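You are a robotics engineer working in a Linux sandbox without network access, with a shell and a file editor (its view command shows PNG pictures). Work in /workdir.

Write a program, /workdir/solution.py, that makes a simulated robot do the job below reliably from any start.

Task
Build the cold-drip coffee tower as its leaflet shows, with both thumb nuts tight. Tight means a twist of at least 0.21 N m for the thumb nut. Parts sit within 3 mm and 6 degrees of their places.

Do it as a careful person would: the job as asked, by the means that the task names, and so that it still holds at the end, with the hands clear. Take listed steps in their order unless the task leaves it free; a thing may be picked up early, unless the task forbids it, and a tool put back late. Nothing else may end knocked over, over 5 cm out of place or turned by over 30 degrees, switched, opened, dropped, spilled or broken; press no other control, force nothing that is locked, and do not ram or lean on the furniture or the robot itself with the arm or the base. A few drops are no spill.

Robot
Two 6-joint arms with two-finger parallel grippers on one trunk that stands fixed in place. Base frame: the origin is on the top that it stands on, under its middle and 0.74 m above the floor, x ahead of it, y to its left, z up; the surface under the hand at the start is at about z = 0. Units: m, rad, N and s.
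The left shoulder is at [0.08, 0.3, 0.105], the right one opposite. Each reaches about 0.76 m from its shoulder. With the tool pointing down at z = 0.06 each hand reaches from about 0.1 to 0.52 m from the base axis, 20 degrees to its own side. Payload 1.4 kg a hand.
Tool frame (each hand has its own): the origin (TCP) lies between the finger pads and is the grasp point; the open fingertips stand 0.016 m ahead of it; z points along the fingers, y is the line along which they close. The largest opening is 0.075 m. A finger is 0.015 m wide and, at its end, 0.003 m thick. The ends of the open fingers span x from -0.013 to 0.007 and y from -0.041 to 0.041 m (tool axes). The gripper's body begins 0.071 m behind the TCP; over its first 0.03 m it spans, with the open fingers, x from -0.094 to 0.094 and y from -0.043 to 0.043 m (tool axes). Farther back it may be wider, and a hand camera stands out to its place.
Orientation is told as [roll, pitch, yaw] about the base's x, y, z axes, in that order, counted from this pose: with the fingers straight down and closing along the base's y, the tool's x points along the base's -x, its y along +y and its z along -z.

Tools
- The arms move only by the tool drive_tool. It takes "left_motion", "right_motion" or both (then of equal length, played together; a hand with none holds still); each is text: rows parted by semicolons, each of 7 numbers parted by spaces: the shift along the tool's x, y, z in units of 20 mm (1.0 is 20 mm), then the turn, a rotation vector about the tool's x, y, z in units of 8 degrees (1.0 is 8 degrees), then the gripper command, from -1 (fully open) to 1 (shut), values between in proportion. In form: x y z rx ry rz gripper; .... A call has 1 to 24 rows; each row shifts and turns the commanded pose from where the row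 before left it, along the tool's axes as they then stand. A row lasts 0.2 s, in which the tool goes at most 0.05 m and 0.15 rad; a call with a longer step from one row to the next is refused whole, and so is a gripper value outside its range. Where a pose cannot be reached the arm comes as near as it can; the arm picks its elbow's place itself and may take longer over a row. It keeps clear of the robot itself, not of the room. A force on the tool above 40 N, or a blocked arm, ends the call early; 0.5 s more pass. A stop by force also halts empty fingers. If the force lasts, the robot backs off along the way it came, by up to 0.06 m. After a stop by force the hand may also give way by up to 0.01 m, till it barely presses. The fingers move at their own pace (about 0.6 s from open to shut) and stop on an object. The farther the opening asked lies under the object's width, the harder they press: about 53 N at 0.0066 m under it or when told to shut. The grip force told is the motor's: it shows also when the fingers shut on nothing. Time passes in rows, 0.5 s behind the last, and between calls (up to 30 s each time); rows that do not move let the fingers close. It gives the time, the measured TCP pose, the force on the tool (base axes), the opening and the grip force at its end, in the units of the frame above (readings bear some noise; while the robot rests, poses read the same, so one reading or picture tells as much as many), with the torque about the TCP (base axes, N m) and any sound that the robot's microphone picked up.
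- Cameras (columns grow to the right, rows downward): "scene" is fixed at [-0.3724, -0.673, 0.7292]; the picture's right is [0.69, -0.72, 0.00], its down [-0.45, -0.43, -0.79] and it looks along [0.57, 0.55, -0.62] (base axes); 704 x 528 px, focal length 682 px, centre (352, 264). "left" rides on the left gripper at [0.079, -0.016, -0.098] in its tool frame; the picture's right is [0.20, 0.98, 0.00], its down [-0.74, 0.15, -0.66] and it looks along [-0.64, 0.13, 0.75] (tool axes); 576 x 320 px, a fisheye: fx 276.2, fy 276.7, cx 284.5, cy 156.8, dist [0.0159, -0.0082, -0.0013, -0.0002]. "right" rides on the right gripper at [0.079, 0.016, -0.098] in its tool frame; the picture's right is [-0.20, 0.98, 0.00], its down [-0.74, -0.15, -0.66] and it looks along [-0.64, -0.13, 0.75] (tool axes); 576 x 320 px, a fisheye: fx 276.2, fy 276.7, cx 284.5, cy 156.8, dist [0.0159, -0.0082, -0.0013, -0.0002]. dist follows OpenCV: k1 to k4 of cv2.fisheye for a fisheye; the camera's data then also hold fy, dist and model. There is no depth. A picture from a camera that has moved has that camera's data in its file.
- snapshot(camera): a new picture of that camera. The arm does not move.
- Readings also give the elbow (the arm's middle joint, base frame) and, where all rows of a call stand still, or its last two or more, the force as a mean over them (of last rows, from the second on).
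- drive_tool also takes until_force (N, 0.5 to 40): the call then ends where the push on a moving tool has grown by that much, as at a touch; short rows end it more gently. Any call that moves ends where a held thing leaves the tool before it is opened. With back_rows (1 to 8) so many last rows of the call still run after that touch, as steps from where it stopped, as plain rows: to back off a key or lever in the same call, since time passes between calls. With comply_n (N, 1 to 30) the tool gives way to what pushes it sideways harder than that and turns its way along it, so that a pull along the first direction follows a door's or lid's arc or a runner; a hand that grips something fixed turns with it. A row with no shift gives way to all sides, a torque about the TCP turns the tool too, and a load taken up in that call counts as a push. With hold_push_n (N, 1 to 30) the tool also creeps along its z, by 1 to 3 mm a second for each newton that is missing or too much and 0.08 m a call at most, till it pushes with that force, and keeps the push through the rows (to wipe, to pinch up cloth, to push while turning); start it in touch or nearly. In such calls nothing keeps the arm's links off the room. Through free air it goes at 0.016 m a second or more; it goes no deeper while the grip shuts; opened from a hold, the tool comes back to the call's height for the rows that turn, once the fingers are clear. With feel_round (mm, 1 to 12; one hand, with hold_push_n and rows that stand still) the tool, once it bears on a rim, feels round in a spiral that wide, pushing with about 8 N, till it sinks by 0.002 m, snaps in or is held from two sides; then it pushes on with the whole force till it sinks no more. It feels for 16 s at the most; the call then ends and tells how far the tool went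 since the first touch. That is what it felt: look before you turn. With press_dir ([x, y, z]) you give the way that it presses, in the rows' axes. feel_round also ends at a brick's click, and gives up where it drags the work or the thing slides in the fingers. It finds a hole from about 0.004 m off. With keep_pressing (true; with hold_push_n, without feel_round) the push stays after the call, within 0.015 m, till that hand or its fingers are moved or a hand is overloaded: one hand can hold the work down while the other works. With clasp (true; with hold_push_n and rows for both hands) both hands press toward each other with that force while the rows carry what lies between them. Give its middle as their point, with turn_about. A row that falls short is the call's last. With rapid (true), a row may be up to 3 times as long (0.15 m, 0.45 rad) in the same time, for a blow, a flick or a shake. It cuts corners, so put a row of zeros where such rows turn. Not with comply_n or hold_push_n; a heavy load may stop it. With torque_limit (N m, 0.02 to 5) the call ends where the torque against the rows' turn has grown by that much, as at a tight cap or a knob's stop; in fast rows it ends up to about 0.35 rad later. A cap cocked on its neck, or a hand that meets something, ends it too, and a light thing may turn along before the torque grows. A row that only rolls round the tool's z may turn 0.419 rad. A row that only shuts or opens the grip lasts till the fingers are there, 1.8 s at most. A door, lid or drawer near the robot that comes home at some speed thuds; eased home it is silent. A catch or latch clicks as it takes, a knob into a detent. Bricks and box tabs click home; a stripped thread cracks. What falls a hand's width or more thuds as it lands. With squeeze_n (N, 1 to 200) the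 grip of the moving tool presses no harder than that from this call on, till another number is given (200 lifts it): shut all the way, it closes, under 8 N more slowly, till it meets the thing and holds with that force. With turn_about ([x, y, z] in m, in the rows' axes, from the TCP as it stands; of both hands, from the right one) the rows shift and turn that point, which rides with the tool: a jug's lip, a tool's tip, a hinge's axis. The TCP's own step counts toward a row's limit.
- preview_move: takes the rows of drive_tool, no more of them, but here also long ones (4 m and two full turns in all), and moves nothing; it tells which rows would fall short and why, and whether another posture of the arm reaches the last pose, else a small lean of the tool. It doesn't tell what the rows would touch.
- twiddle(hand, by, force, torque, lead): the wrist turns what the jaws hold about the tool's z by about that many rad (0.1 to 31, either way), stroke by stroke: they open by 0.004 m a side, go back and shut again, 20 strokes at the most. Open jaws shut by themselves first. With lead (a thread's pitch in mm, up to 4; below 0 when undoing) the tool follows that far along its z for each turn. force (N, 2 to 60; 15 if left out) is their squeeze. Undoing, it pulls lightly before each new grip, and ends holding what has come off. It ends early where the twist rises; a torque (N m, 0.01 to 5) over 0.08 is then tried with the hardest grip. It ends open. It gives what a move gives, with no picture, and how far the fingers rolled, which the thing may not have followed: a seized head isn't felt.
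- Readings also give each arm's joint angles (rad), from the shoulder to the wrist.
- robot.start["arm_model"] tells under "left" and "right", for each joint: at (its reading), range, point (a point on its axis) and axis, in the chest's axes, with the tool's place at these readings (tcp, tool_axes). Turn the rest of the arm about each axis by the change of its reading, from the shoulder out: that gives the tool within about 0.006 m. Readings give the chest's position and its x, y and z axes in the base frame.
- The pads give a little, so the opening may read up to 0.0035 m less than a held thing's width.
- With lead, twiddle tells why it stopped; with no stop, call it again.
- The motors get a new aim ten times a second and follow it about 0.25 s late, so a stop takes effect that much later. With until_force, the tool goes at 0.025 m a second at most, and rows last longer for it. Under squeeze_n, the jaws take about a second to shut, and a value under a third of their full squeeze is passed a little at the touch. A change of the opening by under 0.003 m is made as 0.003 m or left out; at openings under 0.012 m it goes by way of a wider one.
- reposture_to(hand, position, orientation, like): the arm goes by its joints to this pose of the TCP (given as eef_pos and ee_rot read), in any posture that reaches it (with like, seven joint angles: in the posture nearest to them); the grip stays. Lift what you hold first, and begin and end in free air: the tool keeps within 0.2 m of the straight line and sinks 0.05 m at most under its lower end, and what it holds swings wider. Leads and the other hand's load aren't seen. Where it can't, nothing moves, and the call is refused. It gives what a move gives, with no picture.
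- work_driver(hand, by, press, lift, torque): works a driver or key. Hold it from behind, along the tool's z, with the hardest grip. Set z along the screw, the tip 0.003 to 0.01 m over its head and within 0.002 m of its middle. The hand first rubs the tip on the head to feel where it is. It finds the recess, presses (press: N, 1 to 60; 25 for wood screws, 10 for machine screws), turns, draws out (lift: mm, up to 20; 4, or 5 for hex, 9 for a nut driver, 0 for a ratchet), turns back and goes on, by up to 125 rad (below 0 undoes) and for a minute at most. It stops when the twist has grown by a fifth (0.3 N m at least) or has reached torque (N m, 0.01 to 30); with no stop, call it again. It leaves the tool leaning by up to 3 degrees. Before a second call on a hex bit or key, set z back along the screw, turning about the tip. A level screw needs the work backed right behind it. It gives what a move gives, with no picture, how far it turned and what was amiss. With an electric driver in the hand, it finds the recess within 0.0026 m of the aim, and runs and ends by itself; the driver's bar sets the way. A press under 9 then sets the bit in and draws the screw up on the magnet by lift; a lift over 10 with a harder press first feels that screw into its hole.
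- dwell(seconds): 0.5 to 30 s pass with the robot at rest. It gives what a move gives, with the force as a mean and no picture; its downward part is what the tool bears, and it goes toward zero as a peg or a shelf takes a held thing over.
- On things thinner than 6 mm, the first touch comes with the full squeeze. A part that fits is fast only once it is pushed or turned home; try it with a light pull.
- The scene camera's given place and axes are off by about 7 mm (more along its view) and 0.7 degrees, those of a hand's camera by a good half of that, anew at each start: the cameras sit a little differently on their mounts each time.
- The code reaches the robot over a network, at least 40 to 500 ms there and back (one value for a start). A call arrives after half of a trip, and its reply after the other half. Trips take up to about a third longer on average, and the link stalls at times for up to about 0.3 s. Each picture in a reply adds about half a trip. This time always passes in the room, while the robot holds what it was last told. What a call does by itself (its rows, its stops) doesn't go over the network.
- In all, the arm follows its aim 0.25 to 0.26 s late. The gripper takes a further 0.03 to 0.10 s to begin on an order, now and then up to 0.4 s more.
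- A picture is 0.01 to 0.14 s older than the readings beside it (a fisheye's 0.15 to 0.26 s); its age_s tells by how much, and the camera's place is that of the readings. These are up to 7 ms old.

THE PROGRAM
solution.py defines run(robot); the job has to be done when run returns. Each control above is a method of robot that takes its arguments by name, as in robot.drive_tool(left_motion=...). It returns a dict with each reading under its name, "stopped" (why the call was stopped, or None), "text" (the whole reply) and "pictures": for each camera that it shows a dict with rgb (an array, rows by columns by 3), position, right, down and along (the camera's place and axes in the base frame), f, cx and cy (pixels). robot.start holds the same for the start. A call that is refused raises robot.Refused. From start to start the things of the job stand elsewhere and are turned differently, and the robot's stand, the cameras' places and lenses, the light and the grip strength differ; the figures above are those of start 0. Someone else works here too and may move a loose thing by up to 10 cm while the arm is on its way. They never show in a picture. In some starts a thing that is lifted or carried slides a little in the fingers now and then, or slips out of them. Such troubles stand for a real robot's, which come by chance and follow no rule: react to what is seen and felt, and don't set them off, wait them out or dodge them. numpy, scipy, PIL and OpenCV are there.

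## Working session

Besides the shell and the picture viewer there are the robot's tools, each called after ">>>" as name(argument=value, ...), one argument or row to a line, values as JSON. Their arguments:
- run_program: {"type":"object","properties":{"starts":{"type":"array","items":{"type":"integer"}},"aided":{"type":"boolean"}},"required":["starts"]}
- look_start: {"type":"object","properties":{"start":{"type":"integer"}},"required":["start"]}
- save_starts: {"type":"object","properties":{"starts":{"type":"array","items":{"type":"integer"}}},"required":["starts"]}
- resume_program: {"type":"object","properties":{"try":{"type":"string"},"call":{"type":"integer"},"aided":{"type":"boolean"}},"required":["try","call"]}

Start 0 reads:
clock: 0.0
left_eef_pos: [0.397, 0.2936, 0.1123]
left_ee_rot: [-0.015, 0.014, 0.009]
left_force: [-0.1, -0.7, -0.8]
left_wrist_torque: [0.01, 0.0, 0.03]
left_gripper_width: 0.0749
left_grasp_force: 0.1
left_joint angles: [0.009, 0.438, 0.0, 1.34, 1.375, 1.555, 0.019]
left_elbow: [0.1919, 0.299, 0.3441]
right_eef_pos: [0.3979, -0.2943, 0.1217]
right_ee_rot: [0.011, 0.021, -0.011]
right_force: [-0.1, 0.7, -0.7]
right_wrist_torque: [0.02, -0.02, 0.0]
right_gripper_width: 0.0749
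right_grasp_force: 0.0
right_joint angles: [0.009, 0.452, 0.0, 1.286, 1.424, 1.559, 0.019]
right_elbow: [0.1951, -0.2992, 0.3423]
chest position: [-0.0, -0.0001, 0.1051]
chest axes: [[1.0, 0.0, 0.0], [0.0, 1.0, 0.0], [0.0, 0.0, 1.0]]
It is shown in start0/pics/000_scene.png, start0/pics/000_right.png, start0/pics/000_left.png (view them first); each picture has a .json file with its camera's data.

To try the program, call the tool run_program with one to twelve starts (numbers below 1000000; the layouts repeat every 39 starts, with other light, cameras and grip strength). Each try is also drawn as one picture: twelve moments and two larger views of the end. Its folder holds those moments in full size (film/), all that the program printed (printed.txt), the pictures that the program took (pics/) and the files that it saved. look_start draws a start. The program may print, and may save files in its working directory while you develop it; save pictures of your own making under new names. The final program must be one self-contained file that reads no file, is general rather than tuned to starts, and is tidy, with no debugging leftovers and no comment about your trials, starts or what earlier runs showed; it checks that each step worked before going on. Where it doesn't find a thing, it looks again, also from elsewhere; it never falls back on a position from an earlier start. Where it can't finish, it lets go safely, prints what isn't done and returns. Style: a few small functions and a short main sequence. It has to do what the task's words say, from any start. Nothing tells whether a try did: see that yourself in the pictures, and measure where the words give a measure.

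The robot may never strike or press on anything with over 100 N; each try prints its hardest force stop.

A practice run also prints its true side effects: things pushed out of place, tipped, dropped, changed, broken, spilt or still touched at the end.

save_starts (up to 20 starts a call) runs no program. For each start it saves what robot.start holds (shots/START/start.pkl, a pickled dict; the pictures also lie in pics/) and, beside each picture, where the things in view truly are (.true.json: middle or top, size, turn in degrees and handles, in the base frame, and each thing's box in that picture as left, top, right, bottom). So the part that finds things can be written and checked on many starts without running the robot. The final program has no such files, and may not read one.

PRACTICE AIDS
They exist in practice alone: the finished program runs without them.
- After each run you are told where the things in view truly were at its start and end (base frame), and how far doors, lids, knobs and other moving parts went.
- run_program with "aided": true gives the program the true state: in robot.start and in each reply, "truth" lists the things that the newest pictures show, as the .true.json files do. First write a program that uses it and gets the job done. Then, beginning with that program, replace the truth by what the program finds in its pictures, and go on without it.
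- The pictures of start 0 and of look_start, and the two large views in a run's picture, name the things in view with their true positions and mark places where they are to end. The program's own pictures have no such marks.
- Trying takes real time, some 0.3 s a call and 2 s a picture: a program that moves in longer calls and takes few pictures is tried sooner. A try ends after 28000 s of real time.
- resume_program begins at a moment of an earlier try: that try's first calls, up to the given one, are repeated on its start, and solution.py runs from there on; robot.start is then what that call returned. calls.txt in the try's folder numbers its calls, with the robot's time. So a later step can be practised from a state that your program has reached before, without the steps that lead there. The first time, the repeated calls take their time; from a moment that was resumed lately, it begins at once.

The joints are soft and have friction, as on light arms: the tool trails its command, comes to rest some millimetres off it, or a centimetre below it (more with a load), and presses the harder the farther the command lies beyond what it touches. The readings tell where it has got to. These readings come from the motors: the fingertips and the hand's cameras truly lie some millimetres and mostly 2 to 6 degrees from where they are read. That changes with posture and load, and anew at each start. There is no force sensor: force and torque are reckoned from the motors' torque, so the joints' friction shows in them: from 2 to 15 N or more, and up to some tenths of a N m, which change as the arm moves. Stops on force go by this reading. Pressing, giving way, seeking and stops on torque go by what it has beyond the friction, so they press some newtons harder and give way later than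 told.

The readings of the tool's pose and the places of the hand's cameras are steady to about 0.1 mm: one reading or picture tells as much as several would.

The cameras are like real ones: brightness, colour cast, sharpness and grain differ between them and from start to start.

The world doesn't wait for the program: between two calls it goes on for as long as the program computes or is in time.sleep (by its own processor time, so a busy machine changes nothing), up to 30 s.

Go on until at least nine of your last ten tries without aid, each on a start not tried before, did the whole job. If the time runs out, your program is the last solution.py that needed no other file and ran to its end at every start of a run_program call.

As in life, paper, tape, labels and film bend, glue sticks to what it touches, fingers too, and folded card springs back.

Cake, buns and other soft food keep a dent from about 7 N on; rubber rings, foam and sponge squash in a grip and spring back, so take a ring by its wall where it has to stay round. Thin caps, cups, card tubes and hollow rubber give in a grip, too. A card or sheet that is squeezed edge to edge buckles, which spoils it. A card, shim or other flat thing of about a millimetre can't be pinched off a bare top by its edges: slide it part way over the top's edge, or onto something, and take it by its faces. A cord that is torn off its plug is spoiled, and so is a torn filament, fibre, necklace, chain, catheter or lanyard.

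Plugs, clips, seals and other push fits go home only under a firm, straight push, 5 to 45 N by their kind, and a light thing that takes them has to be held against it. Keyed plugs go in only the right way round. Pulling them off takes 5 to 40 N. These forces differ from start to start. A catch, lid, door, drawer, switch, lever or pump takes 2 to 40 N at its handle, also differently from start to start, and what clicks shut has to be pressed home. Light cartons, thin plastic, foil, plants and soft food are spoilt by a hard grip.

View /workdir/start0/pics/000_scene.png

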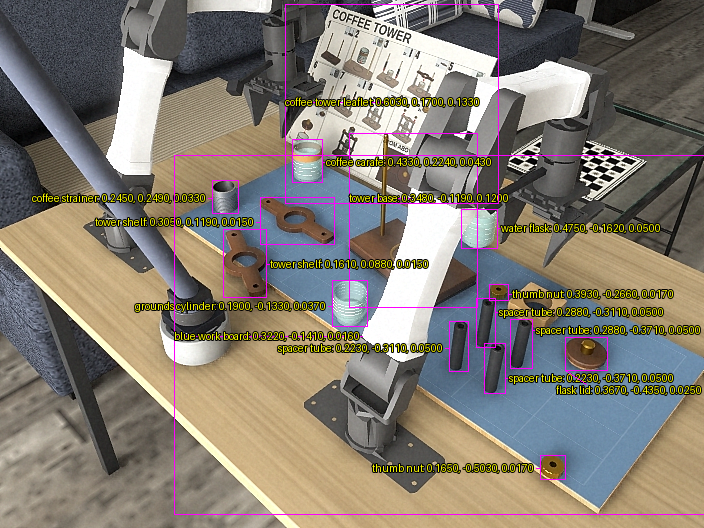

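View /workdir/start0/pics/000_right.png

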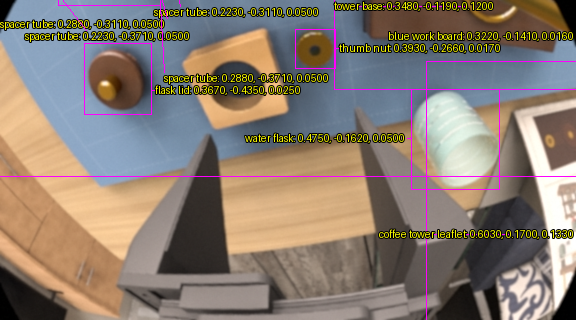

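View /workdir/start0/pics/000_left.png

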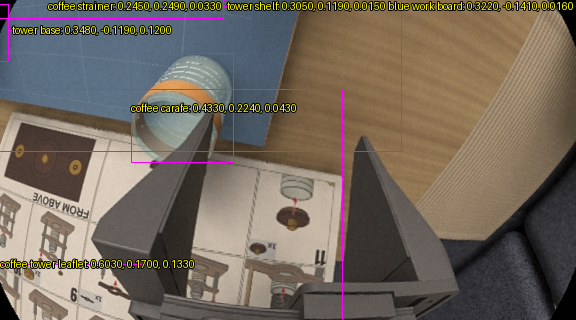

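```bash
cd /workdir; find . -type f | head -50; for f in start0/pics/*.json; do echo $f; cat $f; echo; done; nproc; free -g; python3 -V; pip list 2>/dev/null
```

```text
./start0/pics/000_scene.png
./start0/pics/000_left.json
./start0/pics/000_left.png
./start0/pics/000_scene.json
./start0/pics/000_right.png
./start0/pics/000_right.json
start0/pics/000_left.json
{"position": [0.3197, 0.2779, 0.2122], "right": [-0.2118, 0.9772, -0.0125], "down": [0.7447, 0.1697, 0.6455], "along": [0.6329, 0.1274, -0.7637], "f": 276.2, "cx": 284.5, "cy": 156.8, "fy": 276.7, "dist": [0.0159, -0.0082, -0.0013, -0.0002], "model": "fisheye", "age_s": 0.216}
start0/pics/000_right.json
{"position": [0.3212, -0.2784, 0.2202], "right": [0.2132, 0.977, 0.0071], "down": [0.7497, -0.1682, 0.6401], "along": [0.6266, -0.1311, -0.7682], "f": 276.2, "cx": 284.5, "cy": 156.8, "fy": 276.7, "dist": [0.0159, -0.0082, -0.0013, -0.0002], "model": "fisheye", "age_s": 0.224}
start0/pics/000_scene.json
{"position": [-0.3724, -0.673, 0.7292], "right": [0.6941, -0.7199, 0.0], "down": [-0.4454, -0.4295, -0.7856], "along": [0.5655, 0.5453, -0.6188], "f": 682.4, "cx": 352.0, "cy": 264.0, "age_s": 0.096}
2
               total        used        free      shared  buff/cache   available
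Mem:               3           0           3           0           0           3
Swap:              0           0           0
Python 3.13.15
```

>>> save_starts(
  starts=[0,1,2,3,4,5,6,7,8,9,10,11,12,13,14,15,16,17,18,19],
)

```text
shots/0: start.pkl, pics/000_scene.true.json, pics/000_right.true.json, pics/000_left.true.json
shots/1: start.pkl, pics/000_scene.true.json, pics/000_right.true.json, pics/000_left.true.json
shots/2: start.pkl, pics/000_scene.true.json, pics/000_right.true.json, pics/000_left.true.json
shots/3: start.pkl, pics/000_scene.true.json, pics/000_right.true.json, pics/000_left.true.json
shots/4: start.pkl, pics/000_scene.true.json, pics/000_right.true.json, pics/000_left.true.json
shots/5: start.pkl, pics/000_scene.true.json, pics/000_right.true.json, pics/000_left.true.json
shots/6: start.pkl, pics/000_scene.true.json, pics/000_right.true.json, pics/000_left.true.json
shots/7: start.pkl, pics/000_scene.true.json, pics/000_right.true.json, pics/000_left.true.json
shots/8: start.pkl, pics/000_scene.true.json, pics/000_right.true.json, pics/000_left.true.json
shots/9: start.pkl, pics/000_scene.true.json, pics/000_right.true.json, pics/000_left.true.json
shots/10: start.pkl, pics/000_scene.true.json, pics/000_right.true.json, pics/000_left.true.json
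shots/11: start.pkl, pics/000_scene.true.json, pics/000_right.true.json, pics/000_left.true.json
shots/12: start.pkl, pics/000_scene.true.json, pics/000_right.true.json, pics/000_left.true.json
shots/13: start.pkl, pics/000_scene.true.json, pics/000_right.true.json, pics/000_left.true.json
shots/14: start.pkl, pics/000_scene.true.json, pics/000_right.true.json, pics/000_left.true.json
shots/15: start.pkl, pics/000_scene.true.json, pics/000_right.true.json, pics/000_left.true.json
shots/16: start.pkl, pics/000_scene.true.json, pics/000_right.true.json, pics/000_left.true.json
shots/17: start.pkl, pics/000_scene.true.json, pics/000_right.true.json, pics/000_left.true.json
shots/18: start.pkl, pics/000_scene.true.json, pics/000_right.true.json, pics/000_left.true.json
shots/19: start.pkl, pics/000_scene.true.json, pics/000_right.true.json, pics/000_left.true.json
```

```bash
cd /workdir; ls; ls shots/0 shots/0/pics; cat shots/0/pics/*scene*.true.json; python3 -c "
import numpy, scipy, cv2, PIL; print(numpy.__version__, scipy.__version__, cv2.__version__, PIL.__version__)"; python3 -c "import torch"; python3 -c "import sklearn"; python3 -c "import matplotlib"; which gcc g++ cc clang; lscpu | head -40
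```

```text
pics
shots
start0
shots/0:
pics
start.pkl

shots/0/pics:
000_left.json
000_left.png
000_left.true.json
000_right.json
000_right.png
000_right.true.json
000_scene.json
000_scene.png
000_scene.true.json
{"time_s": 0.0, "things": [{"name": "tower base", "centre": [0.348, -0.119, 0.12], "size": [0.2, 0.11, 0.219], "yaw": -98.0, "tilt": 0, "foot_top_z": [0.01, 0.229], "box": [349, 133, 477, 307]}, {"name": "coffee carafe", "centre": [0.433, 0.224, 0.043], "size": [0.058, 0.058, 0.066], "yaw": 56.0, "tilt": 0, "foot_top_z": [0.01, 0.076], "box": [292, 139, 322, 182]}, {"name": "spacer tube", "centre": [0.223, -0.311, 0.05], "size": [0.018, 0.018, 0.08], "yaw": -90.0, "tilt": 0, "foot_top_z": [0.01, 0.09], "box": [449, 321, 468, 371]}, {"name": "spacer tube", "centre": [0.288, -0.311, 0.05], "size": [0.018, 0.018, 0.08], "yaw": -90.0, "tilt": 0, "foot_top_z": [0.01, 0.09], "box": [476, 298, 495, 347]}, {"name": "spacer tube", "centre": [0.223, -0.371, 0.05], "size": [0.018, 0.018, 0.08], "yaw": -90.0, "tilt": 0, "foot_top_z": [0.01, 0.09], "box": [484, 343, 505, 393]}, {"name": "spacer tube", "centre": [0.288, -0.371, 0.05], "size": [0.018, 0.018, 0.08], "yaw": -90.0, "tilt": 0, "foot_top_z": [0.01, 0.09], "box": [510, 319, 532, 368]}, {"name": "tower shelf", "centre": [0.161, 0.088, 0.015], "size": [0.18, 0.072, 0.01], "yaw": 65.0, "tilt": 0, "foot_top_z": [0.01, 0.02], "box": [223, 229, 266, 297]}, {"name": "tower shelf", "centre": [0.305, 0.119, 0.015], "size": [0.18, 0.072, 0.01], "yaw": -90.0, "tilt": 0, "foot_top_z": [0.01, 0.02], "box": [260, 197, 334, 244]}, {"name": "grounds cylinder", "centre": [0.19, -0.133, 0.037], "size": [0.052, 0.052, 0.054], "yaw": 173.0, "tilt": 0, "foot_top_z": [0.01, 0.064], "box": [332, 280, 367, 326]}, {"name": "coffee strainer",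 "centre": [0.245, 0.249, 0.033], "size": [0.044, 0.044, 0.046], "yaw": 80.0, "tilt": 0, "foot_top_z": [0.01, 0.056], "box": [212, 180, 238, 213]}, {"name": "water flask", "centre": [0.475, -0.162, 0.05], "size": [0.058, 0.058, 0.079], "yaw": -31.0, "tilt": 0, "foot_top_z": [0.01, 0.089], "box": [461, 209, 497, 248]}, {"name": "flask lid", "centre": [0.367, -0.435, 0.025], "size": [0.058, 0.058, 0.03], "yaw": -104.0, "tilt": 0, "foot_top_z": [0.01, 0.04], "box": [565, 337, 607, 370]}, {"name": "thumb nut", "centre": [0.165, -0.503, 0.017], "size": [0.028, 0.028, 0.014], "yaw": -111.0, "tilt": 0, "foot_top_z": [0.01, 0.024], "box": [540, 455, 565, 479]}, {"name": "thumb nut", "centre": [0.393, -0.266, 0.017], "size": [0.028, 0.028, 0.014], "yaw": 155.0, "tilt": 0, "foot_top_z": [0.01, 0.024], "box": [489, 284, 508, 300]}, {"name": "blue work board", "centre": [0.322, -0.141, 0.016], "size": [0.86, 0.33, 0.032], "yaw": -90.0, "tilt": 0, "foot_top_z": [0.0, 0.032], "box": [174, 155, 704, 514]}, {"name": "coffee tower leaflet", "centre": [0.603, 0.17, 0.133], "size": [0.42, 0.193, 0.265], "yaw": -90.0, "tilt": 0, "foot_top_z": [0.0, 0.265], "box": [285, 4, 498, 203]}]}2.3.5 1.16.1 4.12.0 12.3.0Traceback (most recent call last):
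  File "<string>", line 1, in <module>
    import torch
ModuleNotFoundError: No module named 'torch'
Traceback (most recent call last):
  File "<string>", line 1, in <module>
    import sklearn
ModuleNotFoundError: No module named 'sklearn'
Traceback (most recent call last):
  File "<string>", line 1, in <module>
    import matplotlib
ModuleNotFoundError: No module named 'matplotlib'
which: no gcc in (/usr/local/sbin:/usr/local/bin:/usr/sbin:/usr/bin:/sbin:/bin)
which: no g++ in (/usr/local/sbin:/usr/local/bin:/usr/sbin:/usr/bin:/sbin:/bin)
which: no cc in (/usr/local/sbin:/usr/local/bin:/usr/sbin:/usr/bin:/sbin:/bin)
which: no clang in (/usr/local/sbin:/usr/local/bin:/usr/sbin:/usr/bin:/sbin:/bin)
bash: lscpu: command not found
```

>>> save_starts(
  starts=[20,21,22,23,24,25,26,27,28,29,30,31,32,33,34,35,36,37,38],
)

```text
shots/20: start.pkl, pics/000_scene.true.json, pics/000_right.true.json, pics/000_left.true.json
shots/21: start.pkl, pics/000_scene.true.json, pics/000_right.true.json, pics/000_left.true.json
shots/22: start.pkl, pics/000_scene.true.json, pics/000_right.true.json, pics/000_left.true.json
shots/23: start.pkl, pics/000_scene.true.json, pics/000_right.true.json, pics/000_left.true.json
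shots/24: start.pkl, pics/000_scene.true.json, pics/000_right.true.json, pics/000_left.true.json
shots/25: start.pkl, pics/000_scene.true.json, pics/000_right.true.json, pics/000_left.true.json
shots/26: start.pkl, pics/000_scene.true.json, pics/000_right.true.json, pics/000_left.true.json
shots/27: start.pkl, pics/000_scene.true.json, pics/000_right.true.json, pics/000_left.true.json
shots/28: start.pkl, pics/000_scene.true.json, pics/000_right.true.json, pics/000_left.true.json
shots/29: start.pkl, pics/000_scene.true.json, pics/000_right.true.json, pics/000_left.true.json
start 30: the simulator could not run this start; take another
shots/31: start.pkl, pics/000_scene.true.json, pics/000_right.true.json, pics/000_left.true.json
shots/32: start.pkl, pics/000_scene.true.json, pics/000_right.true.json, pics/000_left.true.json
shots/33: start.pkl, pics/000_scene.true.json, pics/000_right.true.json, pics/000_left.true.json
shots/34: start.pkl, pics/000_scene.true.json, pics/000_right.true.json, pics/000_left.true.json
shots/35: start.pkl, pics/000_scene.true.json, pics/000_right.true.json, pics/000_left.true.json
shots/36: start.pkl, pics/000_scene.true.json, pics/000_right.true.json, pics/000_left.true.json
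shots/37: start.pkl, pics/000_scene.true.json, pics/000_right.true.json, pics/000_left.true.json
shots/38: start.pkl, pics/000_scene.true.json, pics/000_right.true.json, pics/000_left.true.json
```

```bash
cd /workdir; ls pics; python3 -c "
import pickle
s=pickle.load(open('shots/0/start.pkl','rb'))
for k,v in s.items():
    if k=='pictures':
        for c,p in v.items(): print(c,{a:(b.shape if a=='rgb' else b) for a,b in p.items()})
    else: print(k,repr(v))
"
python3 -c "
from PIL import Image
W=Image.new('RGB',(704*3,528*2))
for i in range(6):
    W.paste(Image.open(f'shots/{i}/pics/000_scene.png'),((i%3)*704,(i//3)*528))
W.save('/tmp/m.png')
"
```

```text
stopped None
text 'clock: 0.0\nleft_eef_pos: [0.397, 0.2936, 0.1123]\nleft_ee_rot: [-0.015, 0.014, 0.009]\nleft_force: [-0.1, -0.7, -0.8]\nleft_wrist_torque: [0.01, 0.0, 0.03]\nleft_gripper_width: 0.0749\nleft_grasp_force: 0.1\nleft_joint angles: [0.009, 0.438, 0.0, 1.34, 1.375, 1.555, 0.019]\nleft_elbow: [0.1919, 0.299, 0.3441]\nright_eef_pos: [0.3979, -0.2943, 0.1217]\nright_ee_rot: [0.011, 0.021, -0.011]\nright_force: [-0.1, 0.7, -0.7]\nright_wrist_torque: [0.02, -0.02, 0.0]\nright_gripper_width: 0.0749\nright_grasp_force: 0.0\nright_joint angles: [0.009, 0.452, 0.0, 1.286, 1.424, 1.559, 0.019]\nright_elbow: [0.1951, -0.2992, 0.3423]\nchest position: [-0.0, -0.0001, 0.1051]\nchest axes: [[1.0, 0.0, 0.0], [0.0, 1.0, 0.0], [0.0, 0.0, 1.0]]'
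clock 0.0
left_eef_pos [0.397, 0.2936, 0.1123]
left_ee_rot [-0.015, 0.014, 0.009]
left_force [-0.1, -0.7, -0.8]
left_wrist_torque [0.01, 0.0, 0.03]
left_gripper_width 0.0749
left_grasp_force 0.1
left_joint angles [0.009, 0.438, 0.0, 1.34, 1.375, 1.555, 0.019]
left_elbow [0.1919, 0.299, 0.3441]
right_eef_pos [0.3979, -0.2943, 0.1217]
right_ee_rot [0.011, 0.021, -0.011]
right_force [-0.1, 0.7, -0.7]
right_wrist_torque [0.02, -0.02, 0.0]
right_gripper_width 0.0749
right_grasp_force 0.0
right_joint angles [0.009, 0.452, 0.0, 1.286, 1.424, 1.559, 0.019]
right_elbow [0.1951, -0.2992, 0.3423]
chest position [-0.0, -0.0001, 0.1051]
chest axes [[1.0, 0.0, 0.0], [0.0, 1.0, 0.0], [0.0, 0.0, 1.0]]
scene {'position': array([-0.3724, -0.673 ,  0.7292]), 'right': array([ 0.6941, -0.7199,  0.    ]), 'down': array([-0.4454, -0.4295, -0.7856]), 'along': array([ 0.5655,  0.5453, -0.6188]), 'f': 682.4, 'cx': 352.0, 'cy': 264.0, 'age_s': 0.096, 'rgb': (528, 704, 3)}
right {'position': array([ 0.3212, -0.2784,  0.2202]), 'right': array([0.2132, 0.977 , 0.0071]), 'down': array([ 0.7497, -0.1682,  0.6401]), 'along': array([ 0.6266, -0.1311, -0.7682]), 'f': 276.2, 'cx': 284.5, 'cy': 156.8, 'fy': 276.7, 'dist': array([ 0.0159, -0.0082, -0.0013, -0.0002]), 'model': 'fisheye', 'age_s': 0.224, 'rgb': (320, 576, 3)}
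left {'position': array([0.3197, 0.2779, 0.2122]), 'right': array([-0.2118,  0.9772, -0.0125]), 'down': array([0.7447, 0.1697, 0.6455]), 'along': array([ 0.6329,  0.1274, -0.7637]), 'f': 276.2, 'cx': 284.5, 'cy': 156.8, 'fy': 276.7, 'dist': array([ 0.0159, -0.0082, -0.0013, -0.0002]), 'model': 'fisheye', 'age_s': 0.216, 'rgb': (320, 576, 3)}
arm_model {'left': {'at': [0.00925, 0.4379, 0.0, 1.34111, 1.37549, 1.55509, 0.0185], 'range': [[-2.58309, 3.01942], [-1.53589, 2.05949], [0.0, 0.0], [0.03491, 3.05433], [-1.53589, 1.53589], [0.03491, 3.10669], [-2.05949, 2.05949]], 'point': [[0.06, 0.3, -0.0409], [0.08, 0.2998, 0.0], [0.08, 0.2998, 0.0], [0.1919, 0.2988, 0.2391], [0.444, 0.2964, 0.2472], [0.4826, 0.2961, 0.1727], [0.4426, 0.2959, 0.1379]], 'axis': [[0.0, 0.0, -1.0], [0.0092, 1.0, 0.0], [0.0, 0.0, 0.0], [0.0092, 1.0, 0.0], [0.0092, 1.0, 0.0], [0.9999, -0.0092, -0.0129], [0.013, 0.0156, 0.9998]], 'slides': [False, False, False, False, False, False, False], 'tcp': [0.3969, 0.2935, 0.0075], 'tool_axes': [[-0.9999, -0.0093, 0.0132], [-0.0095, 0.9998, -0.0155], [-0.013, -0.0156, -0.9998]]}, 'right': {'at': [0.0089, 0.45221, 0.0, 1.28578, 1.42454, 1.55945, 0.01868], 'range': [[-2.58309, 3.01942], [-1.53589, 2.05949], [0.0, 0.0], [0.03491, 3.05433], [-1.53589, 1.53589], [0.03491, 3.10669], [-2.05949, 2.05949]], 'point': [[0.06, -0.3, -0.0409], [0.08, -0.2998, 0.0], [0.08, -0.2998, 0.0], [0.1954, -0.2988, 0.2375], [0.4469, -0.2966, 0.2559], [0.4849, -0.2962, 0.1811], [0.4446, -0.2962, 0.1466]], 'axis': [[0.0, 0.0, 1.0], [-0.0088, 1.0, 0.0], [0.0, 0.0, 0.0], [-0.0088, 1.0, 0.0], [-0.0088, 1.0, 0.0], [-0.9997, -0.0088, 0.0209], [-0.021, 0.0112, -0.9997]], 'slides': [False, False, False, False, False, False, False], 'tcp': [0.3979, -0.2943, 0.0166], 'tool_axes': [[-0.9997, 0.0098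, 0.0211], [0.01, 0.9999, 0.011], [-0.021, 0.0112, -0.9997]]}}
```

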